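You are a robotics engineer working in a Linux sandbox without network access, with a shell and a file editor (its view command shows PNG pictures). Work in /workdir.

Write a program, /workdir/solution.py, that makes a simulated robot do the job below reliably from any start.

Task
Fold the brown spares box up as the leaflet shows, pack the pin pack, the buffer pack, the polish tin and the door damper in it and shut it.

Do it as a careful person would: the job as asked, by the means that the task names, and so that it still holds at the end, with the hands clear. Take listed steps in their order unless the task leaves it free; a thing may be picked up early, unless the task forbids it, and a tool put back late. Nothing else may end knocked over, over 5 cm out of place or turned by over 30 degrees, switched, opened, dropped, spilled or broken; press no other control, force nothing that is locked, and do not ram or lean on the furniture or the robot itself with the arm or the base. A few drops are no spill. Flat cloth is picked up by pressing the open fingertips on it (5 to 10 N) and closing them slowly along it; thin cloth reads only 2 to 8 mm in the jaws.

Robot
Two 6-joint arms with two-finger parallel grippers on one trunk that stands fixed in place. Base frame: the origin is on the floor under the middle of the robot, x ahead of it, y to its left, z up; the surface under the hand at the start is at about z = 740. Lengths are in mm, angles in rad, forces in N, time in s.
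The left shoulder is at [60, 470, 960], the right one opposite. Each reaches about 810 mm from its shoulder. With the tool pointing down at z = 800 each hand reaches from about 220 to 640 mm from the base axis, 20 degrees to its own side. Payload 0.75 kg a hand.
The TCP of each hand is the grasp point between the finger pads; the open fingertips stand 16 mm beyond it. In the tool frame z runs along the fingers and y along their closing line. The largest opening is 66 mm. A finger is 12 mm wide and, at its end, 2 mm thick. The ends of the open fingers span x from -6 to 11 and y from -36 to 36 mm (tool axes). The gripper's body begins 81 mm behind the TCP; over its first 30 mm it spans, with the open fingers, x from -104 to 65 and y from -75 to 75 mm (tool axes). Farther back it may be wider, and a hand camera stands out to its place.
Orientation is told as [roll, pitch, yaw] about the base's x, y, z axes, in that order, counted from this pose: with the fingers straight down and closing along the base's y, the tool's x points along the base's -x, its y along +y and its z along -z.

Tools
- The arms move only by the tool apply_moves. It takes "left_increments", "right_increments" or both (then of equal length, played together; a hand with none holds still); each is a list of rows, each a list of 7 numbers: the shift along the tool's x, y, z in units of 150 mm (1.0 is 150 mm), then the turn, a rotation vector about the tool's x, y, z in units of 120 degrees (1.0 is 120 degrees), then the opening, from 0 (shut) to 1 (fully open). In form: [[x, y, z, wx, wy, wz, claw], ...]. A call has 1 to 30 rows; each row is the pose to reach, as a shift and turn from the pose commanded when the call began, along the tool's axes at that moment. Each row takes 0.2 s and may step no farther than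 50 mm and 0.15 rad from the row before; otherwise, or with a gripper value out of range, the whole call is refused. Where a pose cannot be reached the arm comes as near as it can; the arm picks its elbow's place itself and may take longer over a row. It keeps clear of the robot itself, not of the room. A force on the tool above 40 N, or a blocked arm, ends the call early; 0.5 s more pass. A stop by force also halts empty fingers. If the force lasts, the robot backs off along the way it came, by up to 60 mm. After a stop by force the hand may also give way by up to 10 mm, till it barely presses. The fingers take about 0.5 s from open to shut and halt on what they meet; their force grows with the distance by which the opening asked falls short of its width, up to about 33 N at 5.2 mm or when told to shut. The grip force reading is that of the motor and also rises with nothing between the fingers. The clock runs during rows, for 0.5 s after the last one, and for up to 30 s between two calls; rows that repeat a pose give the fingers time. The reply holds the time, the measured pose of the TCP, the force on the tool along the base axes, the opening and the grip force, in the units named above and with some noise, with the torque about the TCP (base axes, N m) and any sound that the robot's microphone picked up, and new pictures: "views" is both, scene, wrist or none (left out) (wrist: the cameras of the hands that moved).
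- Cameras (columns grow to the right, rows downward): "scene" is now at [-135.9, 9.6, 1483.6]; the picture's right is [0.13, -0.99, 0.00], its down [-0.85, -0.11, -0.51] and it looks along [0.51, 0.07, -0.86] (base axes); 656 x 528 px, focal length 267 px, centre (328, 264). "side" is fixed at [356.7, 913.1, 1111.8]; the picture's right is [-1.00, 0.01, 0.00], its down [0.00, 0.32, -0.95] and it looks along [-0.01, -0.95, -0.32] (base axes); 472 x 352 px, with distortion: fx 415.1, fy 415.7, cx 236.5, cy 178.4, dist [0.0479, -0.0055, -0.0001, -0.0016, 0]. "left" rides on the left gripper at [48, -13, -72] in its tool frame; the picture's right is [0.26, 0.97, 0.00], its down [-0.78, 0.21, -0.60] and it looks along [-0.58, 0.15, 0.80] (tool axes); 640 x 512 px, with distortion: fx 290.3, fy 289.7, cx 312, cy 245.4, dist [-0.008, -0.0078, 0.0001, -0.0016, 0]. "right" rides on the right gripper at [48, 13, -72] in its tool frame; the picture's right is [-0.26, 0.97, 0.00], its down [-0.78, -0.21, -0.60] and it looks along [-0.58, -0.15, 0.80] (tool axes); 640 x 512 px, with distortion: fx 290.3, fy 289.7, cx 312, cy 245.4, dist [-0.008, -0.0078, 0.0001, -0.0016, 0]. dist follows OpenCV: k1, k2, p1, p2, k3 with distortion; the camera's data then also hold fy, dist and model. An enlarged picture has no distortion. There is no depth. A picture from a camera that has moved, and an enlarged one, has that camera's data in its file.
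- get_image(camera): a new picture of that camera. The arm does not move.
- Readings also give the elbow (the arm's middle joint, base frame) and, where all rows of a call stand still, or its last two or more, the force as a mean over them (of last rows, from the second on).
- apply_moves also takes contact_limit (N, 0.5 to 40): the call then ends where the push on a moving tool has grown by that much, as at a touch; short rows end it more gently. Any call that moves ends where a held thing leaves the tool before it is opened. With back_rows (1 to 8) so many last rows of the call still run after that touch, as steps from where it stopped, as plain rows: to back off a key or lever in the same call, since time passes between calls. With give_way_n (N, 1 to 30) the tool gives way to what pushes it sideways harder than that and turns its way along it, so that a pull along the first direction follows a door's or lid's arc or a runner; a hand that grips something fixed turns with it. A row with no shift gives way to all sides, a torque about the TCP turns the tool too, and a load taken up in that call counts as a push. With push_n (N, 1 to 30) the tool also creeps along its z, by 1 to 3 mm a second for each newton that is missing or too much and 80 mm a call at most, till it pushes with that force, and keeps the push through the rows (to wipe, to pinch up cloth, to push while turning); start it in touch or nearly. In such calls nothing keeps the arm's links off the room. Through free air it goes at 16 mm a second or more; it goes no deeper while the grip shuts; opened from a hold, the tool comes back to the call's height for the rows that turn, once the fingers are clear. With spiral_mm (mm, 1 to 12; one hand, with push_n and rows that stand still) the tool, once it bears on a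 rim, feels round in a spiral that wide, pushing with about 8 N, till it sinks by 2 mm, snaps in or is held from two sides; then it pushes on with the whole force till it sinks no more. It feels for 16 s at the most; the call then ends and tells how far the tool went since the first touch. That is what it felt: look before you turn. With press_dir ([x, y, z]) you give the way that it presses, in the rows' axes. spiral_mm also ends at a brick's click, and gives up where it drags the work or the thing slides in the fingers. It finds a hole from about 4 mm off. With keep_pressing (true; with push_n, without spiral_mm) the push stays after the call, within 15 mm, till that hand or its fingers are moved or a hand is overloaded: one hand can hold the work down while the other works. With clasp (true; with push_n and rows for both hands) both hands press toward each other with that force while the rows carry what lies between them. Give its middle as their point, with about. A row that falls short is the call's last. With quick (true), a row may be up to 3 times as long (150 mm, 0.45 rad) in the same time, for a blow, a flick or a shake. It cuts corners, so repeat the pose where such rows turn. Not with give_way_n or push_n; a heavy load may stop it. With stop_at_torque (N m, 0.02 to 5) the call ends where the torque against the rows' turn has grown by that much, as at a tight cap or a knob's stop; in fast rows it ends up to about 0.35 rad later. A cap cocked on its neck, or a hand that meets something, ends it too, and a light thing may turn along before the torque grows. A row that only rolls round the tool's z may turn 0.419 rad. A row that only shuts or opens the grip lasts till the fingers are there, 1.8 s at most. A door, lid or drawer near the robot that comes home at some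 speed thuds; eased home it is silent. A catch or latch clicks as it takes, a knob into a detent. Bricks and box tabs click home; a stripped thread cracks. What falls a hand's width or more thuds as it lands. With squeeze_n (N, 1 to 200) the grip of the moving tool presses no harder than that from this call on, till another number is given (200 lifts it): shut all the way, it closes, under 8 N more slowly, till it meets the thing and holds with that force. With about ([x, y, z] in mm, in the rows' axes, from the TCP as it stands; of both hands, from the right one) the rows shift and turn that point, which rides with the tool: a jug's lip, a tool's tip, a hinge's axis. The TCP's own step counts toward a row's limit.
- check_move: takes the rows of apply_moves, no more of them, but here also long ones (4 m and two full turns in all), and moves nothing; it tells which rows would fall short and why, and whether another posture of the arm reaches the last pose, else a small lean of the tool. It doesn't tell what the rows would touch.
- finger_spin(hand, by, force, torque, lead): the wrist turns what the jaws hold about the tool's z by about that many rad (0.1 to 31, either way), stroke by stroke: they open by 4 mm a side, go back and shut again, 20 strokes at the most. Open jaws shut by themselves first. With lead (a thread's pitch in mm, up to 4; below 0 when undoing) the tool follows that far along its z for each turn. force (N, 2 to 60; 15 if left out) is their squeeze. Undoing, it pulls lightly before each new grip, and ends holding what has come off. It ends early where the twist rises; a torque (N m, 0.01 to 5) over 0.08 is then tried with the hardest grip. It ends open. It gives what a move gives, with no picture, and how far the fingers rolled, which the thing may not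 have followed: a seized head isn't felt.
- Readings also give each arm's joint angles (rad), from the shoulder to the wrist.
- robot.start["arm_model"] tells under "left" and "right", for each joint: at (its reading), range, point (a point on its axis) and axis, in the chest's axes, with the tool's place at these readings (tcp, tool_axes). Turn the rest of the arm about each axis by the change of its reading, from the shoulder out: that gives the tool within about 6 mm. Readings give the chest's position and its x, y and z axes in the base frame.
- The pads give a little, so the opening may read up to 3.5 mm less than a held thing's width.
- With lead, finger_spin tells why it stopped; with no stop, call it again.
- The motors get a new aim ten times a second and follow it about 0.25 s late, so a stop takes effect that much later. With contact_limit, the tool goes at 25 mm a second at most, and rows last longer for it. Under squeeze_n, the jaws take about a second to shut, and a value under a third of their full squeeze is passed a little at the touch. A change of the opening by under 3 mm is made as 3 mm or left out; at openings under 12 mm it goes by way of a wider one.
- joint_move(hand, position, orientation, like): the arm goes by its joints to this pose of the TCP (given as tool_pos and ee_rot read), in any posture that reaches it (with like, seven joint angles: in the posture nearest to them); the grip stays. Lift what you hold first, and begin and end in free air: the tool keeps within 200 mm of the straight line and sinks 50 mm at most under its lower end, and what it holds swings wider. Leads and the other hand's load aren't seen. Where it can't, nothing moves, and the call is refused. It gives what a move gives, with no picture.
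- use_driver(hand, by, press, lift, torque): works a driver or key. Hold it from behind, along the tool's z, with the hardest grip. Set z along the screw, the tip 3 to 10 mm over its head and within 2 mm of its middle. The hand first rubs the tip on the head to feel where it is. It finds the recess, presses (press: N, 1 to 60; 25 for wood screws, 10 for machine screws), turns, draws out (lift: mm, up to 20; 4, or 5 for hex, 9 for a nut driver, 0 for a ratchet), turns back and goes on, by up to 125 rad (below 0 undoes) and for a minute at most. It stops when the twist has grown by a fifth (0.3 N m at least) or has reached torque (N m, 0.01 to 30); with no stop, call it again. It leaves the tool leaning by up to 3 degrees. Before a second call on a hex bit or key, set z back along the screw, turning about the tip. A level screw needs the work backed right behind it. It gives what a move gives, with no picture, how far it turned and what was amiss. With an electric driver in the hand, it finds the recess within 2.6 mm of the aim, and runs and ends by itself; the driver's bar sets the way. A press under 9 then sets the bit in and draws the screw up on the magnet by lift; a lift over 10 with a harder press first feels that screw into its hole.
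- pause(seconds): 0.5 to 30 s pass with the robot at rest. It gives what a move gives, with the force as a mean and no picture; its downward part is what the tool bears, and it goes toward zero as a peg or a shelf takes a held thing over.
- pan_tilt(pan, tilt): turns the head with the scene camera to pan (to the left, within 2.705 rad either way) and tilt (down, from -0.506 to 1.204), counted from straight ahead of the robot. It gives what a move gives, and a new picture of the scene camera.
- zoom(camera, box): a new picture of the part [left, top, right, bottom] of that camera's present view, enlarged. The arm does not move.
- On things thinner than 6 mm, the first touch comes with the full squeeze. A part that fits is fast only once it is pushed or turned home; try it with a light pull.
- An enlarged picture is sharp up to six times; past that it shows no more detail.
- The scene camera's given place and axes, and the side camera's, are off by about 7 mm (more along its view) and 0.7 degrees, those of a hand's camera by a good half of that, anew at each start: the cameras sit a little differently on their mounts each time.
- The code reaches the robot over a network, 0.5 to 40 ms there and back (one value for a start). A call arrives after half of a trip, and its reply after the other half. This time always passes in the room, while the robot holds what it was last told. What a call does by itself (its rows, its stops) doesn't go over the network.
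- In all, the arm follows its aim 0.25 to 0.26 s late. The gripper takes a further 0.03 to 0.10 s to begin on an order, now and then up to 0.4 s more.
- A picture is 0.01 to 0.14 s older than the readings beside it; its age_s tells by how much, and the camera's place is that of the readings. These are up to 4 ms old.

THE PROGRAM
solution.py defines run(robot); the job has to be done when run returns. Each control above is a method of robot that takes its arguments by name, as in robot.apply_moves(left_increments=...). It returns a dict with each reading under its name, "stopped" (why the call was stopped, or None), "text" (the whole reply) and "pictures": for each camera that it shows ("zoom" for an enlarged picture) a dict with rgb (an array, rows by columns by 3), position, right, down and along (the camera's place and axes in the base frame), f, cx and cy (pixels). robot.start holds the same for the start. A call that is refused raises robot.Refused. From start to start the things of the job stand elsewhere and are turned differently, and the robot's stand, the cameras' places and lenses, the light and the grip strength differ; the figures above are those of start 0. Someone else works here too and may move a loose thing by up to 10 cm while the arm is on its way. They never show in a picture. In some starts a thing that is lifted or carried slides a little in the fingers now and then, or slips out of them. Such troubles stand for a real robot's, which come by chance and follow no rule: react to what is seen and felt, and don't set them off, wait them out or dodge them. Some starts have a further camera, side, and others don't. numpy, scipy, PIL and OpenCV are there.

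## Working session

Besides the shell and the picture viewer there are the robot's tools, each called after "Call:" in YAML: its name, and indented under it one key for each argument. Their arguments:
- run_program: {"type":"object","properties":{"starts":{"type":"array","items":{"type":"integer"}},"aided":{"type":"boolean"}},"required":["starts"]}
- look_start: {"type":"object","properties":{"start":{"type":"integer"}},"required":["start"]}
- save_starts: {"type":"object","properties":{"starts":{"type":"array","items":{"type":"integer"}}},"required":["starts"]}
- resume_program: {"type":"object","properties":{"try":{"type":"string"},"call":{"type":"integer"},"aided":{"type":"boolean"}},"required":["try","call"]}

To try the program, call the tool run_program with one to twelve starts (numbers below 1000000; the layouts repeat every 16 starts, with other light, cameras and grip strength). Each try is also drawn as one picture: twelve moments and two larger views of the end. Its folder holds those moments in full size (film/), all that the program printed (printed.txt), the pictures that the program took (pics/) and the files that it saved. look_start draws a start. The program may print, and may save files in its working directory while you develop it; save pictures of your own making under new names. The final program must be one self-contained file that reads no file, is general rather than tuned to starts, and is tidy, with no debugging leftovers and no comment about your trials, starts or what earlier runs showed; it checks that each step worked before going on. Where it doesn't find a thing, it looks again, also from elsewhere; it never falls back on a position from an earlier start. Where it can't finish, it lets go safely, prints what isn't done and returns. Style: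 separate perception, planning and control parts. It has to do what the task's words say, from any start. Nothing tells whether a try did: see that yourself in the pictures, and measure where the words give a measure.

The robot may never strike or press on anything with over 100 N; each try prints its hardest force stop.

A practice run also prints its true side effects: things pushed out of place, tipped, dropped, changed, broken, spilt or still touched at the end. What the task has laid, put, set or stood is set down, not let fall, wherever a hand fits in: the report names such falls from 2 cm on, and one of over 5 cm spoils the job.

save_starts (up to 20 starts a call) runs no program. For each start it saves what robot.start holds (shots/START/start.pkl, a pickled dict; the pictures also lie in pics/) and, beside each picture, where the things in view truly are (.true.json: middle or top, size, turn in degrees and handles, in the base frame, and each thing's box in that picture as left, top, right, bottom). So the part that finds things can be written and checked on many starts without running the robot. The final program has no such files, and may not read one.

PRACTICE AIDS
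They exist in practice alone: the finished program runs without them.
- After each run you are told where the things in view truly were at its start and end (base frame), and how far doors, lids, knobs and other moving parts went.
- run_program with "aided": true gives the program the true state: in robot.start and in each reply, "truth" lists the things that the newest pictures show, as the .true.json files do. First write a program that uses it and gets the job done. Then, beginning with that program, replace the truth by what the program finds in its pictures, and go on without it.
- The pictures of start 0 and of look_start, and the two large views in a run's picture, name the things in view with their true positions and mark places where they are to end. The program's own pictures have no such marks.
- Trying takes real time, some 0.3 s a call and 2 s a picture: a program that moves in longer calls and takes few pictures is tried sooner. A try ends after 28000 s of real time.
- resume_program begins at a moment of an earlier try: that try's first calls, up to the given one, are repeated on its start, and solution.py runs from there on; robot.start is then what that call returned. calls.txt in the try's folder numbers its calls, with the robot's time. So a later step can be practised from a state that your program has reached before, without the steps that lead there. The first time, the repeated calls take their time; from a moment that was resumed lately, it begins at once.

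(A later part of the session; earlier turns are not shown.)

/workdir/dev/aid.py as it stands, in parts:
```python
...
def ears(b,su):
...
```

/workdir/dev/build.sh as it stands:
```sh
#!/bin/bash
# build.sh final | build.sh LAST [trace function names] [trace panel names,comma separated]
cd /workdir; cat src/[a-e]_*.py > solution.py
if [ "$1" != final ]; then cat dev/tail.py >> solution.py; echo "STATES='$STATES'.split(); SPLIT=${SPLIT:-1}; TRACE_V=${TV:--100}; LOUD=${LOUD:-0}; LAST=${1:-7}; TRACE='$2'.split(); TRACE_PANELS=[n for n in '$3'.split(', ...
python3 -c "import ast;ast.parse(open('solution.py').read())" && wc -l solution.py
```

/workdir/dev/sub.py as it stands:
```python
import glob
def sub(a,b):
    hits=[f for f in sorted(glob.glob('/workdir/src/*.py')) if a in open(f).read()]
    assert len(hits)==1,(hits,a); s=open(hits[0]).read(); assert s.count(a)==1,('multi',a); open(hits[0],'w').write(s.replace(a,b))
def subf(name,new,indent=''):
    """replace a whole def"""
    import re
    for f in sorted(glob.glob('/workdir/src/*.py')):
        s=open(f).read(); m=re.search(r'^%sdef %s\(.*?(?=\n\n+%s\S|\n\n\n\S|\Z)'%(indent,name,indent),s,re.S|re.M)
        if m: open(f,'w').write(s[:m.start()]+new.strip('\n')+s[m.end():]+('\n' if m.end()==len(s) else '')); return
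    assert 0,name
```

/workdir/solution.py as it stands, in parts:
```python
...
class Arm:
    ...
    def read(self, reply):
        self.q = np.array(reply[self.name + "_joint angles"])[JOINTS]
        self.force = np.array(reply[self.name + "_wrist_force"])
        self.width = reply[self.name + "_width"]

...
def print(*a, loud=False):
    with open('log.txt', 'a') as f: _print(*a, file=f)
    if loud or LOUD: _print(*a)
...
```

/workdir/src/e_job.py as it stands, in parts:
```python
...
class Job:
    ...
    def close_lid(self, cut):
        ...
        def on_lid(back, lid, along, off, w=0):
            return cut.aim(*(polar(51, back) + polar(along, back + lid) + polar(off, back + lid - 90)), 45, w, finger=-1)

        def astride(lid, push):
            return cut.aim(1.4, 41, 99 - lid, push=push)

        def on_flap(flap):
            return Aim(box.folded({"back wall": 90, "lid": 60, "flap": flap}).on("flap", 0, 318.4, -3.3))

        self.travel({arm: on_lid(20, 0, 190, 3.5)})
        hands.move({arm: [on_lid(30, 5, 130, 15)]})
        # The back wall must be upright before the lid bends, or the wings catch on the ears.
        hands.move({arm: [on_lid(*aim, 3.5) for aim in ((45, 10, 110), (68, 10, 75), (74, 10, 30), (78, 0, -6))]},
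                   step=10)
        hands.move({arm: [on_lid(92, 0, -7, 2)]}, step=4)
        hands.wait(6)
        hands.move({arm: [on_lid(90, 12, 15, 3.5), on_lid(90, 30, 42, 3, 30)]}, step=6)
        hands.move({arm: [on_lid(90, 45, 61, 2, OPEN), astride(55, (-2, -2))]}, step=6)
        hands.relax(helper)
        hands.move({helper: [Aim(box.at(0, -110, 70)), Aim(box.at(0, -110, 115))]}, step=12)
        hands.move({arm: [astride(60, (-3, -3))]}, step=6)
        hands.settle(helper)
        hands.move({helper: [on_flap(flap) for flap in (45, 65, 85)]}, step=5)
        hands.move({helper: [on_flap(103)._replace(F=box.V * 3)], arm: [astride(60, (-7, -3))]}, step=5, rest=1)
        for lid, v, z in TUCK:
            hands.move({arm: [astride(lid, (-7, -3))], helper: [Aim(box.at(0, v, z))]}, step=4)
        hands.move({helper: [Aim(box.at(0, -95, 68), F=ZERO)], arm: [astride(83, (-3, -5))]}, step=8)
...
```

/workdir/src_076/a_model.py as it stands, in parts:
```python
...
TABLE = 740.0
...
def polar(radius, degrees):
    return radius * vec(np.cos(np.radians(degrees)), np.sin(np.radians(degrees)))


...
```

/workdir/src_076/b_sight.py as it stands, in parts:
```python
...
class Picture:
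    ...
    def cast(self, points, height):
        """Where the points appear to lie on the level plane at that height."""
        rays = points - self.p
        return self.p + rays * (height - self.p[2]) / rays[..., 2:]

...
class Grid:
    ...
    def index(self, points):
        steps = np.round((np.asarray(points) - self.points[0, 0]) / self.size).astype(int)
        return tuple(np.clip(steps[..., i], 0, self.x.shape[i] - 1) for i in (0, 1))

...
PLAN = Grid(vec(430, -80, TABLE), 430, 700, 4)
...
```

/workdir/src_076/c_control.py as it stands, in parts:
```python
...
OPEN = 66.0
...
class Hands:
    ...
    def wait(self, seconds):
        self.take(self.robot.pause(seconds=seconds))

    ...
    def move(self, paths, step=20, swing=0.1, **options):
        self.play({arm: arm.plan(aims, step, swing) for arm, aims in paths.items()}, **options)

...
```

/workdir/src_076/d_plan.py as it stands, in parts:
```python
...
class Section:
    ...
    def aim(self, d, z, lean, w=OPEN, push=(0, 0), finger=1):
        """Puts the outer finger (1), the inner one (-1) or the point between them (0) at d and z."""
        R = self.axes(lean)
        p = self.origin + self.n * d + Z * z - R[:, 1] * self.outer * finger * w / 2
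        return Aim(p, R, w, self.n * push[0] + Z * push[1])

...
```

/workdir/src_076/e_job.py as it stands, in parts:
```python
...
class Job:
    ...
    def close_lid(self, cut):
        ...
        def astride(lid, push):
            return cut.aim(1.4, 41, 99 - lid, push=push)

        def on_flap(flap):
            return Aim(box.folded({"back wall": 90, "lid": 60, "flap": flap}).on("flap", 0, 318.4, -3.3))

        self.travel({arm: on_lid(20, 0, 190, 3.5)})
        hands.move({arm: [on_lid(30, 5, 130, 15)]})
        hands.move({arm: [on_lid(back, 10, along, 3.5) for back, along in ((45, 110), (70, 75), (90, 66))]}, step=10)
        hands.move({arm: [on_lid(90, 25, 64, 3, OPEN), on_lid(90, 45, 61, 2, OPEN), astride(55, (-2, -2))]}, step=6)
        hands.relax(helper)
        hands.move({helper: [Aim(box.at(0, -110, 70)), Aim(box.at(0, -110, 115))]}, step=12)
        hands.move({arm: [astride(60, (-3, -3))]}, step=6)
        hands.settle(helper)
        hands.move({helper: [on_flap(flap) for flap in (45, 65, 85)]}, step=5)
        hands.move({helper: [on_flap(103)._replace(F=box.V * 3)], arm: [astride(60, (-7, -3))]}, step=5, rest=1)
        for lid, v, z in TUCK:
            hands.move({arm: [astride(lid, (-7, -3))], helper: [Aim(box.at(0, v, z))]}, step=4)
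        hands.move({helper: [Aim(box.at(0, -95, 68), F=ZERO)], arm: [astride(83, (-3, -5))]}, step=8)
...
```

```bash
cd /workdir && cp -r src src_080 && PYTHONPATH=dev python3 - <<'EOF'
from sub import *
sub('''        # The back wall must be upright before the lid bends, or the wings catch on the ears.
        hands.move({arm: [on_lid(*aim, 3.5) for aim in ((45, 10, 110), (68, 10, 75), (74, 10, 30), (78, 0, -6))]},
                   step=10)
        hands.move({arm: [on_lid(92, 0, -7, 2)]}, step=4)
        hands.wait(6)
        hands.move({arm: [on_lid(90, 12, 15, 3.5), on_lid(90, 30, 42, 3, 30)]}, step=6)
        hands.move({arm: [on_lid(90, 45, 61, 2, OPEN), astride(55, (-2, -2))]}, step=6)
''','''        hands.move({arm: [on_lid(back, 10, along, 3.5) for back, along in ((45, 110), (70, 75), (90, 66))]}, step=10)
        hands.move({arm: [on_lid(90, 25, 64, 3, OPEN), on_lid(90, 45, 61, 2, OPEN), astride(55, (-2, -2))]}, step=6)
''')
EOF
sed -n 135,420p src/e_job.py
```

```text
                reply = self.hands.take(self.robot.get_image(camera=arm.name))
                views.append((arm, arm.q, Picture(reply["pictures"][arm.name])))
            self.withdraw()
        sight.confirm(before)
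        errors, blank = calibrate(views, before)
        sight.register(blank)
        for arm in self.hands.both:
            arm.errors = errors[arm.name]
            arm.rebase()
        self.box, self.room = blank, Room(sight.table(), blank)
        self.find(KINDS)

    def find(self, wanted=()):
        """Brings the things' places up to date, and searches with the hands for a wanted one that is hidden."""
        seen = find_things(self.sight.table(), self.room)
        if any(name not in seen for name in wanted):
            seen |= find_things(self.sight.close_up(self.box, ["base"], 70), self.room)
        for arm in self.hands.both:
            if all(name in seen for name in wanted):
                break
            for p, R in lookouts(arm, self.room):
                seen = find_things(self.view_from(arm, p, R), self.room, least_white=1.2) | seen
                if all(name in seen for name in wanted):
                    break
            self.withdraw()
        self.things |= seen
        for name in wanted:
            if name not in self.things:
                raise Trouble(f"the {name} is not to be seen")
            if name not in seen:
                self.recover(name, self.things[name].p)

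    def others(self, name):
        return [thing for other, thing in self.things.items() if other != name]

    def obstacles(self, name):
        """The shapes of the other things and of the walls."""
        walls = ("near side", "far side", "front wall", "inner wall") if self.box.locked else ()
        return [other.footprint() for other in self.others(name)] + [self.box.corners(wall) for wall in walls]

    def hemmed_in(self, name):
        thing = self.things[name]
        turns = range(0, 180, 15) if thing.round else [thing.yaw]
        return min(crowding(thing._replace(yaw=yaw), self.obstacles(name)) for yaw in turns) > 12

    def packed(self, name):
        return self.box.locked and name not in self.fallen and lies_inside(self.box, self.things[name])

    def loose(self):
        """The things that are not in the box."""
        return {name: thing for name, thing in self.things.items() if not within_walls(self.box, thing.p)}

    # Moving the box and the things

    def bring(self, station):
        """Clears the way and brings the box to where the hands can do a step."""
        for _ in range(9):
            goal = station_goal(self.box, self.room, STATIONS[station])
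            needed = needed_area(self.box, goal or self.box)
            if self.loose():
                self.find()
            in_the_way = [name for name, thing in self.loose().items()
                          if (needed & PLAN.cover([thing.footprint()])).any()]
            if not goal and not in_the_way:
                return self.box
            with suppress(Trouble):
                if in_the_way:
                    self.set_aside(min(in_the_way, key=self.hemmed_in), needed)
                elif self.box.locked:
                    self.tow(goal)
                else:
                    self.drag(goal)
            self.look()
        raise Trouble("the box could not be brought within reach")

    def drag(self, goal):
        """Slides the blank under the fingertips of both hands."""
        box, force = self.box, 9
        stage, spots = plan_drag(self.hands.both, self.room, box, goal)
        starts = {arm: box.at(*spot, CARD / 2) for arm, (spot, _) in spots.items()}
        self.travel({arm: Aim(starts[arm] + Z * 70, R, 0) for arm, (_, R) in spots.items()})
        self.sight.confirm(box)
        self.hands.move({arm: [Aim(p + Z * 12)] for arm, p in starts.items()})
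        self.touch_down(starts, force)
        count = int(max(norm(stage.at(*spot) - box.at(*spot)) for spot, _ in spots.values()) / 8) + 2
        paths = {}
        for arm, (spot, _) in spots.items():
            way = [between(box, stage, share).at(*spot) - box.at(*spot) for share in np.linspace(0, 1, count)]
            paths[arm] = [Aim(arm.aim.p + shift, F=force * (0.55 * unit(step + 1e-6 * X) - Z))
                          for shift, step in zip(way, np.gradient(way, axis=0))]
        self.hands.move(paths, step=10, rest=2)

    def tow(self, goal):
        """Slides the box by its front wall."""
        hands, arm, box = self.hands, self.left, self.box

        def axes(end, tilt):
            return frame(-Z - end.U * tan(tilt), -end.V)

        tilt = max(least_tilt(arm, [end.at(0, -78.2, z) for z in (32, 90)], lambda tilt: axes(end, tilt))
                   for end in (box, goal))
        self.travel({arm: Aim(box.at(0, -78.2, 90), axes(box, tilt), 30)})
        self.sight.confirm(box)
        hands.settle(arm, within=2)
        hands.move({arm: [Aim(box.at(0, -78.2, 34))]})
        hands.settle(arm, within=2)
        if not 4 < hands.grip(arm, FULL_GRIP) < 14:
            raise Trouble("the fingers missed the front wall")
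        hands.move({arm: [Aim(goal.at(0, -78.2, 34), axes(goal, tilt))]}, step=14)
        hands.settle(arm, within=2)

    def set_aside(self, name, needed):
        thing, others = self.things[name], self.others(name)
        for arm in self.hands.both:
            plan = plan_carry(arm, self.room, thing, self.obstacles(name),
                              list(places_aside(arm, self.room, thing, others, needed)), 60)
            if plan:
                return self.carry(arm, name, *plan)
        raise Trouble(f"the {name} is out of reach")

    def carry(self, arm, name, take, lay, place):
        """Takes a thing that lies flat and sets it down at a place."""
        hands, thing, others = self.hands, self.things[name], self.others(name)
        opening = min(OPEN, thing.kind.width + 24)
        picture = self.view_from(arm, arm.within_reach(thing.p + Z * 80, take), take, opening)
        seen = (find_again(picture, self.room, thing, others)
                or find_again(self.sight.zoom([thing.p]), self.room, thing, others))
        if not seen:
            self.withdraw()
            self.find([name])
            if norm(self.things[name].p - thing.p) < 10:
                self.recover(name, thing.p)
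            raise Trouble(f"the {name} has moved")
        take = turn(Z, seen.yaw - thing.yaw) @ take
        depth = Z * (GRIP_HEIGHT + max(0, abs(take[2, 1]) * opening / 2 - 4))
        try:
            self.take_hold(arm, name, seen.p + depth + Z * CARD * within_walls(self.box, seen.p), take)
            self.convey(arm, thing.kind, place.p + depth, lay, depth[2])
        except Trouble:
            self.fallen.add(name)
            self.recover(name, arm.pose()[0])
            raise
        hands.move({arm: [Aim(w=min(OPEN, arm.width + 10))]}, rest=3)
        self.things[name] = place
        self.fallen.discard(name)
        hands.rise(arm, height=TABLE + 85)

    def take_hold(self, arm, name, point, R):
        hands = self.hands
        hands.move({arm: [Aim(point + Z * 25, R)]})
        self.arrive(arm)
        hands.move({arm: [Aim(point)]}, step=10)
        self.arrive(arm)
        if abs(hands.grip(arm, LIGHT_GRIP) - KINDS[name].width) > 9:
            raise Trouble(f"the fingers missed the {name}")

    def arrive(self, arm):
        if arm.pose()[0][2] > arm.aim.p[2] + 8:
            raise Trouble("something is in the way of the fingers")
        self.hands.settle(arm, within=1.5)

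    def convey(self, arm, kind, goal, R, depth):
        """Carries what reaches so deep below the fingertips and rests it at the goal, or else wherever it is."""
        hands = self.hands
        try:
            hands.move({arm: carry_way(arm, self.box, kind, goal, R, depth)}, step=40, swing=0.14)
            hands.move({arm: [Aim(goal + Z * 8)]}, step=12)
            hands.settle(arm, within=1.5)
            hands.move({arm: [Aim(goal - Z * 1.5)]}, step=4, rest=1)
        except Trouble as trouble:
            if not isinstance(trouble, Slip):
                hands.move({arm: [Aim(vec(*arm.aim.p[:2], TABLE + depth))]}, step=8, contact_limit=12)
            raise

    def recover(self, name, near):
        """Finds a thing that has fallen near a point, and nudges it until it lies flat with room for the fingers."""
        for _ in range(6):
            self.look()
            self.find()
            tumbled = self.inspect(name, near)
            self.things[name] = tumbled.seen_from_above()
            if tumbled.flat and not self.hemmed_in(name):
                return
            near = tumbled.p
            with suppress(Trouble):
                near = self.nudge(name, tumbled)
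        raise Trouble(f"the {name} cannot be laid flat")

    def inspect(self, name, near):
        """How a thing lies, from the head and from several sides."""
        sight, kind, others = self.sight, KINDS[name], self.others(name)
        for reach in (80, 80, 400):
            guess, score = best_match(sight.table(), self.room, kind, near, (reach, reach), others)
            spot = vec(*(guess.p if score > 0.45 else near)[:2], TABLE + 25)
            arm = self.left if spot[1] > -60 else self.right
            pictures = [sight.zoom([spot - 70, spot + 70]),
                        *(self.view_from(arm, p, R) for p, R in closer_views(arm, self.room, spot))]
            self.withdraw()
            tumbled = (fit_flat(pictures, self.room, kind, spot, others)
                       or fit_tumbled(pictures, self.room, self.box, kind, spot, others))
            if tumbled:
                return tumbled
        raise Trouble(f"the {name} is not to be seen")

    def nudge(self, name, tumbled):
        """Moves a thing along with a fingertip, so that it lies down if it stands or leans; tells where to."""
        hands, arm = self.hands, self.left if tumbled.p[1] > -60 else self.right
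        start, end, force = plan_nudge(self.room, self.box, tumbled, self.obstacles(name))
        ahead, way = level(start - arm.shoulder), level(end - start)
        R = stance(arm, [start, end, start + Z * 70], ahead, 0, way * np.copysign(1, way @ cross(Z, ahead)))
        self.travel({arm: Aim(vec(*start[:2], TABLE + 115), R, 0)})
        hands.move({arm: [Aim(start + Z * 2 * force)]})
        self.arrive(arm)
        if force:
            self.touch_down({arm: start}, force)
        hands.move({arm: [Aim(vec(*end[:2], arm.aim.p[2]), F=force * (way / 2 - Z))]}, step=5, rest=1)
        return end

    # Folding

    def lean_on(self, holder, push):
        """The holding hand's push, with a level part that takes up that of the other hand."""
        return [Aim(F=Z * holder.aim.F[2] + push)]

    def catch_edge(self, arm, holder, cut, length, lean, push):
        """Sets the outer finger on the table and presses it against a panel's edge; tells where it finds them."""
        hands = self.hands
        hands.settle(arm)
        hands.move({arm: [cut.aim(length + 5, -1.5, lean), Aim(F=-3 * Z)]}, step=4, rest=2)
        hands.bear(arm, 5, tries=2)
        z = cut.outer_finger(arm)[1]
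        hands.move({arm: [cut.aim(length, z, lean, push=(0, -5)), cut.aim(length, z, lean, push=(-push, -4))],
                    holder: self.lean_on(holder, cut.n * push * 0.6)}, step=3, rest=2)
        return vec(cut.outer_finger(arm)[0] - length, z)

    def ease_off(self, arm, holder):
        self.hands.move({arm: [Aim(F=ZERO)], holder: self.lean_on(holder, ZERO)})
        arm.rebase()

    def raise_panel(self, arm, holder, cut, angle, length, lean, pushes):
        """Drags a panel up by its edge; a flat one is first bent a little, so that the finger gets under it."""
        hands = self.hands
        self.travel({arm: cut.aim(length + 5, 110, lean)})
        if angle > 16:
            # From the head, a panel that is raised by a little can look like one that is raised by much.
            hands.move({arm: [cut.aim(*(polar(length, 18) + (10, -13)), lean)]})
            hands.settle(arm, within=2)
            hands.move({arm: [cut.aim(*(polar(length, a) - (3, 13)), lean, push=(-4, 1))
                              for a in (18, 31, 44, 57, 70)]}, step=4)
            return
        hands.move({arm: [cut.aim(length + 5, 12, lean)]})
        found = self.catch_edge(arm, holder, cut, length, lean, pushes[0])
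        hands.move({arm: [cut.aim(*(found + polar(length, a)), lean, push=(-pushes[0], up))
                          for a, up in ((0, 1), (8, 2), (16, 1), (24, 0), (31, -1))]}, step=3)
        self.ease_off(arm, holder)
        hands.move({arm: [Aim(arm.aim.p + Z * 8), cut.aim(length + 9, length * 0.65, lean),
                          cut.aim(length + 5, 12, lean)]}, step=10)
        found = self.catch_edge(arm, holder, cut, length, lean, pushes[1])
        hands.move({arm: [cut.aim(*(found + vec(d, z) * length), lean, push=(-pushes[1] * share, 0))
                          for d, z, share in LIFT]}, step=3 + length / 80)

    def crease(self, name, cut, length, top, seconds, leans=(6, 6)):
        """Folds a panel past upright with the right hand, so that it stays about upright when it springs back."""
        hands, arm, holder = self.hands, self.right, self.left
        radius, force = length - 8, 7.8

        def arc(angle, w, push=0.0):
            return cut.aim(*polar(radius, angle), np.interp(angle, (80, 125), leans), w, polar(push, angle + 90))

        cut.slanted(arm, length - 25, leans[0])
        self.raise_panel(arm, holder, cut, self.angle(name), length, leans[0], (16, 16))
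        hands.move({arm: [arc(90, OPEN, force), arc(min(top, 112), 50, force)],
                    holder: self.lean_on(holder, cut.n * force * 0.6)}, step=5)
        last = 0
        for _ in range(8):
            now = np.degrees(np.arctan2(*cut.outer_finger(arm)[::-1])) % 360 + 1
            if now > top - 3 or norm(arm.force) > 27:
                break
            force, last = min(force + min(4, (top - now) / 4) * (now < last + 8), 22), now
            hands.move({arm: [arc(min(top, now + 17), 32, force)],
                        holder: self.lean_on(holder, cut.n * min(12, 0.7 * polar(force, now)[1]))}, step=5, rest=2)
        if seconds:
            hands.wait(seconds)
        hands.move({arm: [arc(angle, 32) for angle in (150, 125, 100, 80, 60) if angle < top],
                    holder: self.lean_on(holder, ZERO)}, step=6)
        hands.rise(arm)
```

```bash
cd /workdir && dev/build.sh final && (python3 -m pyflakes solution.py 2>&1 | head; awk 'length>120{print FILENAME": "FNR": "length}' solution.py; head -30 solution.py; python3 - <<'EOF'
import ast,re
src=open('/workdir/solution.py').read()
t=ast.parse(src)
names=[]
for n in ast.walk(t):
    if isinstance(n,(ast.FunctionDef,ast.ClassDef)): names.append(n.name)
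for n in t.body:
    if isinstance(n,ast.Assign):
        for x in ast.walk(n.targets[0]):
            if isinstance(x,ast.Name): names.append(x.id)
    if isinstance(n,(ast.Import,ast.ImportFrom)):
        for a in n.names: names.append(a.asname or a.name)
print([n for n in set(names) if len(re.findall(r'\b'+re.escape(n)+r'\b',src))<2])
EOF
)
```

```text
2091 solution.py
python3.13: No module named pyflakes
solution.py: 577: 121
solution.py: 2048: 121
"""Folds a mailer box as its leaflet shows, packs four things in it and shuts it.

Parts: geometry and the model of the box, perception, control, planning, and the steps of the job.
Lengths are in mm and forces in N; hinge angles, yaws and leans are in degrees.
"""
from collections import namedtuple
from contextlib import suppress
from copy import copy
from functools import cached_property
from itertools import product

import cv2
import numpy as np
from scipy import ndimage
from scipy.optimize import differential_evolution, least_squares
from scipy.spatial.transform import Rotation

# ---------------------------------------------------------------- geometry

X, Y, Z = np.eye(3)
ZERO = np.zeros(3)
TABLE = 740.0


class Trouble(Exception):
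    """A step cannot go on as planned."""


class Slip(Trouble):
    """A thing has slipped out of the fingers."""
['run']
```

```bash
cd /workdir && sed -n '577p;2048p' solution.py
```

```text
        over_table = room.searched[PLAN.index(grid.points)] & room.searched[PLAN.index(picture.cast(grid.points, TABLE))]
            return cut.aim(*(polar(51, back) + polar(along, back + lid) + polar(off, back + lid - 90)), 45, w, finger=-1)
```

```bash
cd /workdir && PYTHONPATH=dev python3 - <<'EOF'
from sub import *
sub('''        over_table = room.searched[PLAN.index(grid.points)] & room.searched[PLAN.index(picture.cast(grid.points, TABLE))]
''','''        behind = picture.cast(grid.points, TABLE)
        over_table = room.searched[PLAN.index(grid.points)] & room.searched[PLAN.index(behind)]
''')
sub('''            return cut.aim(*(polar(51, back) + polar(along, back + lid) + polar(off, back + lid - 90)), 45, w, finger=-1)
''','''            place = polar(51, back) + polar(along, back + lid) + polar(off, back + lid - 90)
            return cut.aim(*place, 45, w, finger=-1)
''')
EOF
grep -n "behind" src/b_sight.py; dev/build.sh
```

```text
308:        behind = picture.cast(grid.points, TABLE)
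309:        over_table = room.searched[PLAN.index(grid.points)] & room.searched[PLAN.index(behind)]
2223 solution.py
```

Call:
run_program:
  starts: [200,201,202,203,204,205,206,207,208,209,210,211]
  aided: false

```text
start 200: the program ran to its end; ended at 1376 s after 834 calls; force stops 0; side effects: none; picture: runs/081_start200/film.png
truly, at the start (base frame, mm): brown spares box middle [430.0, -203.0, 741.0], turned -177.0 degrees; pin pack middle [457.0, 81.0, 750.0], turned 163.0 degrees; brown spares box inside top [430.0, -205.0, 743.0], turned -177.0 degrees; buffer pack middle [469.0, 182.0, 749.0], turned -78.0 degrees; polish tin middle [637.0, -112.0, 749.0], turned 63.0 degrees; door damper middle [536.0, 138.0, 748.0], turned 78.0 degrees; brown spares box right front ear middle [302.0, -102.0, 741.0], turned to -0.0 degrees (shut 90.0, open 0.0); brown spares box right side middle [308.0, -210.0, 741.0], turned to 0.0 degrees (shut 90.0, open 0.0); brown spares box inner wall middle [421.0, -39.0, 741.0], turned to -0.0 degrees (shut 90.0, open 0.0); brown spares box front wall middle [424.0, -96.0, 741.0], turned to -0.0 degrees (shut 90.0, open 0.0); brown spares box wall top middle [423.0, -67.0, 741.0], turned to -0.0 degrees (shut 90.0, open 0.0); brown spares box right back ear middle [314.0, -316.0, 741.0], turned to 0.0 degrees (shut 90.0, open 0.0); brown spares box back wall middle [436.0, -310.0, 741.0], turned to -0.0 degrees (shut 90.0, open 0.0); brown spares box left front ear middle [546.0, -89.0, 741.0], turned to -0.0 degrees (shut 90.0, open 0.0); brown spares box left side middle [552.0, -196.0, 741.0], turned to 0.0 degrees (shut 90.0, open 0.0); brown spares box right lid wing middle [330.0, -421.0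, 741.0], turned to 0.0 degrees (shut 90.0, open 0.0)
truly, at the end (base frame, mm): brown spares box middle [386.0, 51.0, 741.0], turned -180.0 degrees; pin pack middle [424.0, 68.0, 753.0], turned 90.0 degrees; brown spares box inside top [386.0, 49.0, 743.0], turned -180.0 degrees; buffer pack middle [347.0, 72.0, 752.0], turned -90.0 degrees; polish tin middle [421.0, 13.0, 752.0], turned 124.0 degrees; door damper middle [345.0, 15.0, 751.0], turned -180.0 degrees; brown spares box wall top middle [385.0, 130.0, 793.0], turned to 84.6 degrees (shut 90.0, open 0.0); brown spares box front wall middle [385.0, 133.0, 767.0], turned to 89.5 degrees (shut 90.0, open 0.0); brown spares box right front ear middle [318.0, 129.0, 767.0], turned to 89.6 degrees (shut 90.0, open 0.0); brown spares box inner wall middle [385.0, 126.0, 768.0], turned to 94.6 degrees (shut 90.0, open 0.0); brown spares box lid flap middle [385.0, 121.0, 765.0], turned to 85.3 degrees (shut 90.0, open 0.0); brown spares box left front ear middle [452.0, 130.0, 767.0], turned to 89.6 degrees (shut 90.0, open 0.0)
truly, parts that move: brown spares box right front ear turns from 90 (shut) to 0 (open) degrees: -0 at the start, -64.9 to 147.4 on the way, 89.6 at the end; brown spares box right side turns from 90 (shut) to 0 (open) degrees: 0 at the start, 0 to 156.7 on the way, 90 at the end; brown spares box inner wall turns from 90 (shut) to 0 (open) degrees: -0 at the start, -1.6 to 107.6 on the way, 94.6 at the end; brown spares box front wall turns from 90 (shut) to 0 (open) degrees: -0 at the start, -0 to 90.6 on the way, 89.5 at the end; brown spares box wall top turns from 90 (shut) to 0 (open) degrees: -0 at the start, -0.1 to 98.4 on the way, 84.6 at the end; brown spares box right back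 ear turns from 90 (shut) to 0 (open) degrees: 0 at the start, -64.8 to 156.3 on the way, 89.5 at the end; brown spares box back wall turns from 90 (shut) to 0 (open) degrees: -0 at the start, -0.6 to 90.5 on the way, 87.7 at the end; brown spares box left front ear turns from 90 (shut) to 0 (open) degrees: -0 at the start, -48.7 to 145.7 on the way, 89.6 at the end
   #95 inspect pin pack [420.4 126.1 750. ] L [-1.   0.2  0. ] T [0. 0. 1.] flat | truth None None None
   #95 TROUBLE the fingers missed the pin pack @ carry:1573 take_hold:1591
END call 834 t 1376

start 201: the program ran to its end; ended at 1387 s after 887 calls; force stops 0; side effects: none; picture: runs/081_start201/film.png
truly, at the start (base frame, mm): brown spares box middle [332.0, -210.0, 741.0], turned 175.0 degrees; pin pack middle [388.0, 84.0, 750.0], turned 62.0 degrees; brown spares box inside top [332.0, -212.0, 743.0], turned 175.0 degrees; buffer pack middle [498.0, 112.0, 749.0], turned -82.0 degrees; polish tin middle [290.0, 58.0, 749.0], turned 53.0 degrees; door damper middle [589.0, 139.0, 748.0], turned -64.0 degrees; brown spares box front wall middle [341.0, -103.0, 741.0], turned to -0.0 degrees (shut 90.0, open 0.0); brown spares box wall top middle [343.0, -75.0, 741.0], turned to -0.0 degrees (shut 90.0, open 0.0); brown spares box inner wall middle [345.0, -46.0, 741.0], turned to -0.0 degrees (shut 90.0, open 0.0); brown spares box right front ear middle [219.0, -93.0, 741.0], turned to -0.0 degrees (shut 90.0, open 0.0); brown spares box right side middle [210.0, -200.0, 741.0], turned to 0.0 degrees (shut 90.0, open 0.0); brown spares box left front ear middle [462.0, -113.0, 741.0], turned to -0.0 degrees (shut 90.0, open 0.0); brown spares box left side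 middle [454.0, -220.0, 741.0], turned to 0.0 degrees (shut 90.0, open 0.0); brown spares box back wall middle [323.0, -317.0, 741.0], turned to -0.0 degrees (shut 90.0, open 0.0); brown spares box right back ear middle [202.0, -307.0, 741.0], turned to 0.0 degrees (shut 90.0, open 0.0); brown spares box left back ear middle [445.0, -327.0, 741.0], turned to 0.0 degrees (shut 90.0, open 0.0)
truly, at the end (base frame, mm): brown spares box middle [385.0, 50.0, 741.0], turned -180.0 degrees; pin pack middle [420.0, 70.0, 753.0], turned 90.0 degrees; brown spares box inside top [385.0, 49.0, 743.0], turned -180.0 degrees; buffer pack middle [347.0, 72.0, 752.0], turned -90.0 degrees; polish tin middle [422.0, 9.0, 752.0], turned 9.0 degrees; door damper middle [359.0, 13.0, 751.0], turned 0.0 degrees; brown spares box wall top middle [384.0, 129.0, 793.0], turned to 83.6 degrees (shut 90.0, open 0.0); brown spares box right front ear middle [317.0, 128.0, 767.0], turned to 89.6 degrees (shut 90.0, open 0.0); brown spares box front wall middle [384.0, 132.0, 767.0], turned to 89.5 degrees (shut 90.0, open 0.0); brown spares box inner wall middle [384.0, 125.0, 768.0], turned to 95.5 degrees (shut 90.0, open 0.0); brown spares box lid flap middle [384.0, 120.0, 766.0], turned to 85.3 degrees (shut 90.0, open 0.0); brown spares box left front ear middle [451.0, 129.0, 767.0], turned to 89.6 degrees (shut 90.0, open 0.0)
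truly, parts that move: brown spares box front wall turns from 90 (shut) to 0 (open) degrees: -0 at the start, -0 to 90.5 on the way, 89.5 at the end; brown spares box wall top turns from 90 (shut) to 0 (open) degrees: -0 at the start, -0.1 to 97.5 on the way, 83.6 at the end; brown spares box inner wall turns from 90 (shut) to 0 (open) degrees: -0 at the start, -1.6 to 109.7 on the way, 95.5 at the end; brown spares box right front ear turns from 90 (shut) to 0 (open) degrees: -0 at the start, -64.6 to 148.3 on the way, 89.6 at the end; brown spares box right side turns from 90 (shut) to 0 (open) degrees: 0 at the start, 0 to 156.6 on the way, 90.2 at the end; brown spares box left front ear turns from 90 (shut) to 0 (open) degrees: -0 at the start, -57.4 to 145.9 on the way, 89.6 at the end; brown spares box left side turns from 90 (shut) to 0 (open) degrees: 0 at the start, 0 to 154.6 on the way, 90.1 at the end; brown spares box back wall turns from 90 (shut) to 0 (open) degrees: -0 at the start, -0.3 to 90.5 on the way, 87.7 at the end
   #493 inspect polish tin [335.6 270.2 749.5] L [1. 0. 0.] T [0. 0. 1.] flat | truth None None None
   #493 TROUBLE the fingers missed the polish tin @ carry:1573 take_hold:1591
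   #507 TROUBLE stopped in row 6 (left hand): the held thing left the tool; the commanded pose is now the  @ convey:1602 _crease:2200
   #526 inspect polish tin [333.9 265.4 749.5] L [1. 0. 0.] T [0. 0. 1.] flat | truth None None None
   #587 TROUBLE stopped in row 6 (left hand): the held thing left the tool; the commanded pose is now the  @ convey:1602 _crease:2200
   #606 inspect pin pack [391.4 213.9 750. ] L [-0.8  0.6  0. ] T [0. 0. 1.] flat | truth None None None
END call 887 t 1387

start 202: the program ran to its end; ended at 701 s after 421 calls; force stops 0; side effects: none; picture: runs/081_start202/film.png
truly, at the start (base frame, mm): brown spares box middle [448.0, -102.0, 741.0], turned 157.0 degrees; pin pack middle [287.0, 77.0, 750.0], turned 81.0 degrees; brown spares box inside top [447.0, -103.0, 743.0], turned 157.0 degrees; buffer pack middle [431.0, 196.0, 749.0], turned 69.0 degrees; polish tin middle [577.0, 321.0, 749.0], turned 71.0 degrees; door damper middle [509.0, 244.0, 748.0], turned -96.0 degrees; brown spares box right side middle [335.0, -55.0, 741.0], turned to 0.0 degrees (shut 90.0, open 0.0); brown spares box right back ear middle [294.0, -154.0, 741.0], turned to 0.0 degrees (shut 90.0, open 0.0); brown spares box right front ear middle [377.0, 44.0, 741.0], turned to -0.0 degrees (shut 90.0, open 0.0); brown spares box back wall middle [407.0, -201.0, 741.0], turned to -0.0 degrees (shut 90.0, open 0.0); brown spares box right lid wing middle [263.0, -255.0, 741.0], turned to 0.0 degrees (shut 90.0, open 0.0); brown spares box front wall middle [489.0, -3.0, 741.0], turned to -0.0 degrees (shut 90.0, open 0.0); brown spares box wall top middle [500.0, 24.0, 741.0], turned to -0.0 degrees (shut 90.0, open 0.0);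 brown spares box inner wall middle [511.0, 50.0, 741.0], turned to -0.0 degrees (shut 90.0, open 0.0); brown spares box lid middle [368.0, -295.0, 741.0], turned to 0.0 degrees (shut 90.0, open 0.0); brown spares box left side middle [561.0, -149.0, 741.0], turned to 0.0 degrees (shut 90.0, open 0.0)
truly, at the end (base frame, mm): brown spares box middle [363.0, 87.0, 751.0], turned -180.0 degrees; pin pack middle [296.0, 217.0, 750.0], turned 133.0 degrees; brown spares box inside top [363.0, 85.0, 752.0], turned -180.0 degrees; buffer pack middle [431.0, 196.0, 749.0], turned 69.0 degrees; polish tin middle [577.0, 321.0, 749.0], turned 71.0 degrees; door damper middle [509.0, 244.0, 748.0], turned -96.0 degrees; brown spares box lid flap middle [364.0, -188.0, 855.0], turned to 1.4 degrees (shut 90.0, open 0.0); brown spares box wall top middle [363.0, 159.0, 811.0], turned to 83.9 degrees (shut 90.0, open 0.0); brown spares box front wall middle [363.0, 166.0, 786.0], turned to 89.5 degrees (shut 90.0, open 0.0); brown spares box right front ear middle [296.0, 162.0, 785.0], turned to 89.6 degrees (shut 90.0, open 0.0); brown spares box inner wall middle [363.0, 158.0, 786.0], turned to 95.2 degrees (shut 90.0, open 0.0); brown spares box left front ear middle [430.0, 163.0, 785.0], turned to 89.6 degrees (shut 90.0, open 0.0); brown spares box lid middle [364.0, -106.0, 802.0], turned to 10.1 degrees (shut 90.0, open 0.0); brown spares box right lid wing middle [252.0, -109.0, 804.0], turned to 0.1 degrees (shut 90.0, open 0.0); brown spares box left lid wing middle [476.0, -108.0, 804.0], turned to 0.1 degrees (shut 90.0, open 0.0)
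truly, parts that move: brown spares box right side turns from 90 (shut) to 0 (open) degrees: 0 at the start, 0 to 153.5 on the way, 90 at the end; brown spares box right back ear turns from 90 (shut) to 0 (open) degrees: 0 at the start, -54.2 to 157.5 on the way, 91.3 at the end; brown spares box right front ear turns from 90 (shut) to 0 (open) degrees: -0 at the start, -54.3 to 149.1 on the way, 89.6 at the end; brown spares box back wall turns from 90 (shut) to 0 (open) degrees: -0 at the start, -0.9 to 84 on the way, 29.4 at the end; brown spares box right lid wing turns from 90 (shut) to 0 (open) degrees: 0 at the start, 0 to 0.1 on the way, 0.1 at the end; brown spares box front wall turns from 90 (shut) to 0 (open) degrees: -0 at the start, -0 to 90.5 on the way, 89.5 at the end; brown spares box wall top turns from 90 (shut) to 0 (open) degrees: -0 at the start, -0.1 to 98.3 on the way, 83.9 at the end; brown spares box inner wall turns from 90 (shut) to 0 (open) degrees: -0 at the start, -1.5 to 109.1 on the way, 95.2 at the end
   #413 TROUBLE the box is not to be seen @ follow:692
   #420 TROUBLE the box is not to be seen @ follow:692
FAILED 5 the box is not to be seen

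start 203: the program ran to its end; ended at 1189 s after 701 calls; force stops 0; side effects: none; picture: runs/081_start203/film.png
truly, at the start (base frame, mm): brown spares box middle [359.0, 10.0, 741.0], turned 178.0 degrees; pin pack middle [294.0, 256.0, 750.0], turned 78.0 degrees; brown spares box inside top [359.0, 9.0, 743.0], turned 178.0 degrees; buffer pack middle [474.0, 258.0, 749.0], turned 151.0 degrees; polish tin middle [575.0, 207.0, 749.0], turned -77.0 degrees; door damper middle [378.0, 284.0, 748.0], turned -62.0 degrees; brown spares box right side middle [237.0, 14.0, 741.0], turned to 0.0 degrees (shut 90.0, open 0.0); brown spares box right back ear middle [234.0, -93.0, 741.0], turned to 0.0 degrees (shut 90.0, open 0.0); brown spares box back wall middle [356.0, -97.0, 741.0], turned to -0.0 degrees (shut 90.0, open 0.0); brown spares box right front ear middle [240.0, 121.0, 741.0], turned to -0.0 degrees (shut 90.0, open 0.0); brown spares box front wall middle [362.0, 118.0, 741.0], turned to -0.0 degrees (shut 90.0, open 0.0); brown spares box wall top middle [363.0, 146.0, 741.0], turned to -0.0 degrees (shut 90.0, open 0.0); brown spares box inner wall middle [363.0, 175.0, 741.0], turned to -0.0 degrees (shut 90.0, open 0.0); brown spares box left side middle [481.0, 7.0, 741.0], turned to 0.0 degrees (shut 90.0, open 0.0); brown spares box right lid wing middle [241.0, -199.0, 741.0], turned to 0.0 degrees (shut 90.0, open 0.0); brown spares box lid middle [353.0, -199.0, 741.0], turned to 0.0 degrees (shut 90.0, open 0.0)
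truly, at the end (base frame, mm): brown spares box middle [379.0, 46.0, 741.0], turned 180.0 degrees; pin pack middle [419.0, 68.0, 753.0], turned 90.0 degrees; brown spares box inside top [379.0, 45.0, 743.0], turned 180.0 degrees; buffer pack middle [345.0, 69.0, 752.0], turned 90.0 degrees; polish tin middle [417.0, 4.0, 752.0], turned -124.0 degrees; door damper middle [355.0, 10.0, 751.0], turned 0.0 degrees; brown spares box wall top middle [379.0, 125.0, 793.0], turned to 87.5 degrees (shut 90.0, open 0.0); brown spares box front wall middle [379.0, 128.0, 767.0], turned to 89.4 degrees (shut 90.0, open 0.0); brown spares box right front ear middle [312.0, 125.0, 767.0], turned to 89.6 degrees (shut 90.0, open 0.0); brown spares box inner wall middle [379.0, 121.0, 768.0], turned to 91.6 degrees (shut 90.0, open 0.0); brown spares box lid flap middle [379.0, 116.0, 765.0], turned to 85.0 degrees (shut 90.0, open 0.0); brown spares box left front ear middle [447.0, 124.0, 767.0], turned to 89.6 degrees (shut 90.0, open 0.0)
truly, parts that move: brown spares box right side turns from 90 (shut) to 0 (open) degrees: 0 at the start, 0 to 154 on the way, 89.9 at the end; brown spares box right back ear turns from 90 (shut) to 0 (open) degrees: 0 at the start, -56 to 159.1 on the way, 89.5 at the end; brown spares box back wall turns from 90 (shut) to 0 (open) degrees: -0 at the start, -0.1 to 90.6 on the way, 87.7 at the end; brown spares box right front ear turns from 90 (shut) to 0 (open) degrees: -0 at the start, -56 to 148.3 on the way, 89.6 at the end; brown spares box front wall turns from 90 (shut) to 0 (open) degrees: -0 at the start, -0 to 90.5 on the way, 89.4 at the end; brown spares box wall top turns from 90 (shut) to 0 (open) degrees: -0 at the start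, -0.1 to 98.1 on the way, 87.5 at the end; brown spares box inner wall turns from 90 (shut) to 0 (open) degrees: -0 at the start, -1.5 to 109.4 on the way, 91.6 at the end; brown spares box left side turns from 90 (shut) to 0 (open) degrees: 0 at the start, 0 to 152.3 on the way, 90 at the end
END call 701 t 1189

start 204: the program ran to its end; ended at 1371 s after 819 calls; force stops 0; side effects: none; picture: runs/081_start204/film.png
truly, at the start (base frame, mm): brown spares box middle [315.0, -128.0, 741.0], turned -149.0 degrees; pin pack middle [407.0, 131.0, 750.0], turned -168.0 degrees; brown spares box inside top [316.0, -130.0, 743.0], turned -149.0 degrees; buffer pack middle [566.0, 53.0, 749.0], turned -7.0 degrees; polish tin middle [222.0, 198.0, 749.0], turned -74.0 degrees; door damper middle [309.0, 122.0, 748.0], turned -154.0 degrees; brown spares box left side middle [419.0, -65.0, 741.0], turned to 0.0 degrees (shut 90.0, open 0.0); brown spares box front wall middle [259.0, -36.0, 741.0], turned to -0.0 degrees (shut 90.0, open 0.0); brown spares box left front ear middle [364.0, 27.0, 741.0], turned to -0.0 degrees (shut 90.0, open 0.0); brown spares box back wall middle [370.0, -220.0, 741.0], turned to -0.0 degrees (shut 90.0, open 0.0); brown spares box wall top middle [244.0, -12.0, 741.0], turned to -0.0 degrees (shut 90.0, open 0.0); brown spares box left back ear middle [475.0, -156.0, 741.0], turned to 0.0 degrees (shut 90.0, open 0.0); brown spares box inner wall middle [230.0, 13.0, 741.0], turned to -0.0 degrees (shut 90.0, open 0.0); brown spares box right side middle [210.0, -191.0, 741.0], turned to 0.0 degrees (shut 90.0, open 0.0); brown spares box right back ear middle [266.0, -283.0, 741.0], turned to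 0.0 degrees (shut 90.0, open 0.0); brown spares box lid middle [423.0, -307.0, 741.0], turned to 0.0 degrees (shut 90.0, open 0.0)
truly, at the end (base frame, mm): brown spares box middle [390.0, 59.0, 741.0], turned -179.0 degrees; pin pack middle [427.0, 81.0, 753.0], turned 91.0 degrees; brown spares box inside top [390.0, 58.0, 743.0], turned -179.0 degrees; buffer pack middle [351.0, 77.0, 752.0], turned -89.0 degrees; polish tin middle [429.0, 15.0, 752.0], turned -164.0 degrees; door damper middle [351.0, 21.0, 751.0], turned -178.0 degrees; brown spares box wall top middle [389.0, 138.0, 793.0], turned to 82.6 degrees (shut 90.0, open 0.0); brown spares box front wall middle [389.0, 141.0, 767.0], turned to 89.5 degrees (shut 90.0, open 0.0); brown spares box inner wall middle [389.0, 134.0, 768.0], turned to 96.5 degrees (shut 90.0, open 0.0); brown spares box lid flap middle [389.0, 129.0, 769.0], turned to 86.4 degrees (shut 90.0, open 0.0); brown spares box left front ear middle [456.0, 139.0, 767.0], turned to 89.6 degrees (shut 90.0, open 0.0); leaflet middle [665.0, -223.0, 873.0], turned -77.0 degrees
truly, parts that move: brown spares box left side turns from 90 (shut) to 0 (open) degrees: 0 at the start, 0 to 147.4 on the way, 88.9 at the end; brown spares box front wall turns from 90 (shut) to 0 (open) degrees: -0 at the start, -0 to 90.6 on the way, 89.5 at the end; brown spares box left front ear turns from 90 (shut) to 0 (open) degrees: -0 at the start, -30.1 to 148 on the way, 89.6 at the end; brown spares box back wall turns from 90 (shut) to 0 (open) degrees: -0 at the start, -0.4 to 90.6 on the way, 87.7 at the end; brown spares box wall top turns from 90 (shut) to 0 (open) degrees: -0 at the start, -0.1 to 97.7 on the way, 82.6 at the end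; brown spares box left back ear turns from 90 (shut) to 0 (open) degrees: 0 at the start, -30.1 to 156.6 on the way, 89.7 at the end; brown spares box inner wall turns from 90 (shut) to 0 (open) degrees: -0 at the start, -1.5 to 108.8 on the way, 96.5 at the end; brown spares box right side turns from 90 (shut) to 0 (open) degrees: 0 at the start, 0 to 154.2 on the way, 89.9 at the end
END call 819 t 1371

start 205: the program ran to its end; ended at 1629 s after 927 calls; force stops 0; side effects: none; picture: runs/081_start205/film.png
truly, at the start (base frame, mm): brown spares box middle [437.0, -202.0, 741.0], turned -163.0 degrees; pin pack middle [584.0, 97.0, 750.0], turned -29.0 degrees; brown spares box inside top [437.0, -204.0, 743.0], turned -163.0 degrees; buffer pack middle [325.0, 53.0, 749.0], turned -166.0 degrees; polish tin middle [408.0, 277.0, 749.0], turned 101.0 degrees; door damper middle [499.0, 204.0, 748.0], turned -148.0 degrees; brown spares box right front ear middle [289.0, -134.0, 741.0], turned to -0.0 degrees (shut 90.0, open 0.0); brown spares box front wall middle [406.0, -99.0, 741.0], turned to -0.0 degrees (shut 90.0, open 0.0); brown spares box wall top middle [398.0, -71.0, 741.0], turned to -0.0 degrees (shut 90.0, open 0.0); brown spares box inner wall middle [390.0, -44.0, 741.0], turned to -0.0 degrees (shut 90.0, open 0.0); brown spares box right side middle [320.0, -237.0, 741.0], turned to 0.0 degrees (shut 90.0, open 0.0); brown spares box left front ear middle [523.0, -64.0, 741.0], turned to -0.0 degrees (shut 90.0, open 0.0); brown spares box right back ear middle [350.0, -339.0, 741.0], turned to 0.0 degrees (shut 90.0, open 0.0); brown spares box left side middle [554.0, -167.0, 741.0], turned to 0.0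 degrees (shut 90.0, open 0.0); brown spares box back wall middle [467.0, -305.0, 741.0], turned to -0.0 degrees (shut 90.0, open 0.0); brown spares box left back ear middle [584.0, -270.0, 741.0], turned to 0.0 degrees (shut 90.0, open 0.0)
truly, at the end (base frame, mm): brown spares box middle [385.0, 49.0, 741.0], turned 180.0 degrees; pin pack middle [422.0, 72.0, 753.0], turned -91.0 degrees; brown spares box inside top [385.0, 47.0, 743.0], turned 180.0 degrees; buffer pack middle [348.0, 69.0, 752.0], turned 89.0 degrees; polish tin middle [423.0, 4.0, 752.0], turned 40.0 degrees; door damper middle [345.0, 11.0, 751.0], turned 179.0 degrees; brown spares box wall top middle [385.0, 127.0, 793.0], turned to 84.2 degrees (shut 90.0, open 0.0); brown spares box right front ear middle [318.0, 128.0, 767.0], turned to 89.6 degrees (shut 90.0, open 0.0); brown spares box front wall middle [385.0, 131.0, 767.0], turned to 89.5 degrees (shut 90.0, open 0.0); brown spares box inner wall middle [385.0, 123.0, 768.0], turned to 94.9 degrees (shut 90.0, open 0.0); brown spares box lid flap middle [385.0, 119.0, 766.0], turned to 85.5 degrees (shut 90.0, open 0.0); brown spares box left front ear middle [452.0, 127.0, 767.0], turned to 89.6 degrees (shut 90.0, open 0.0)
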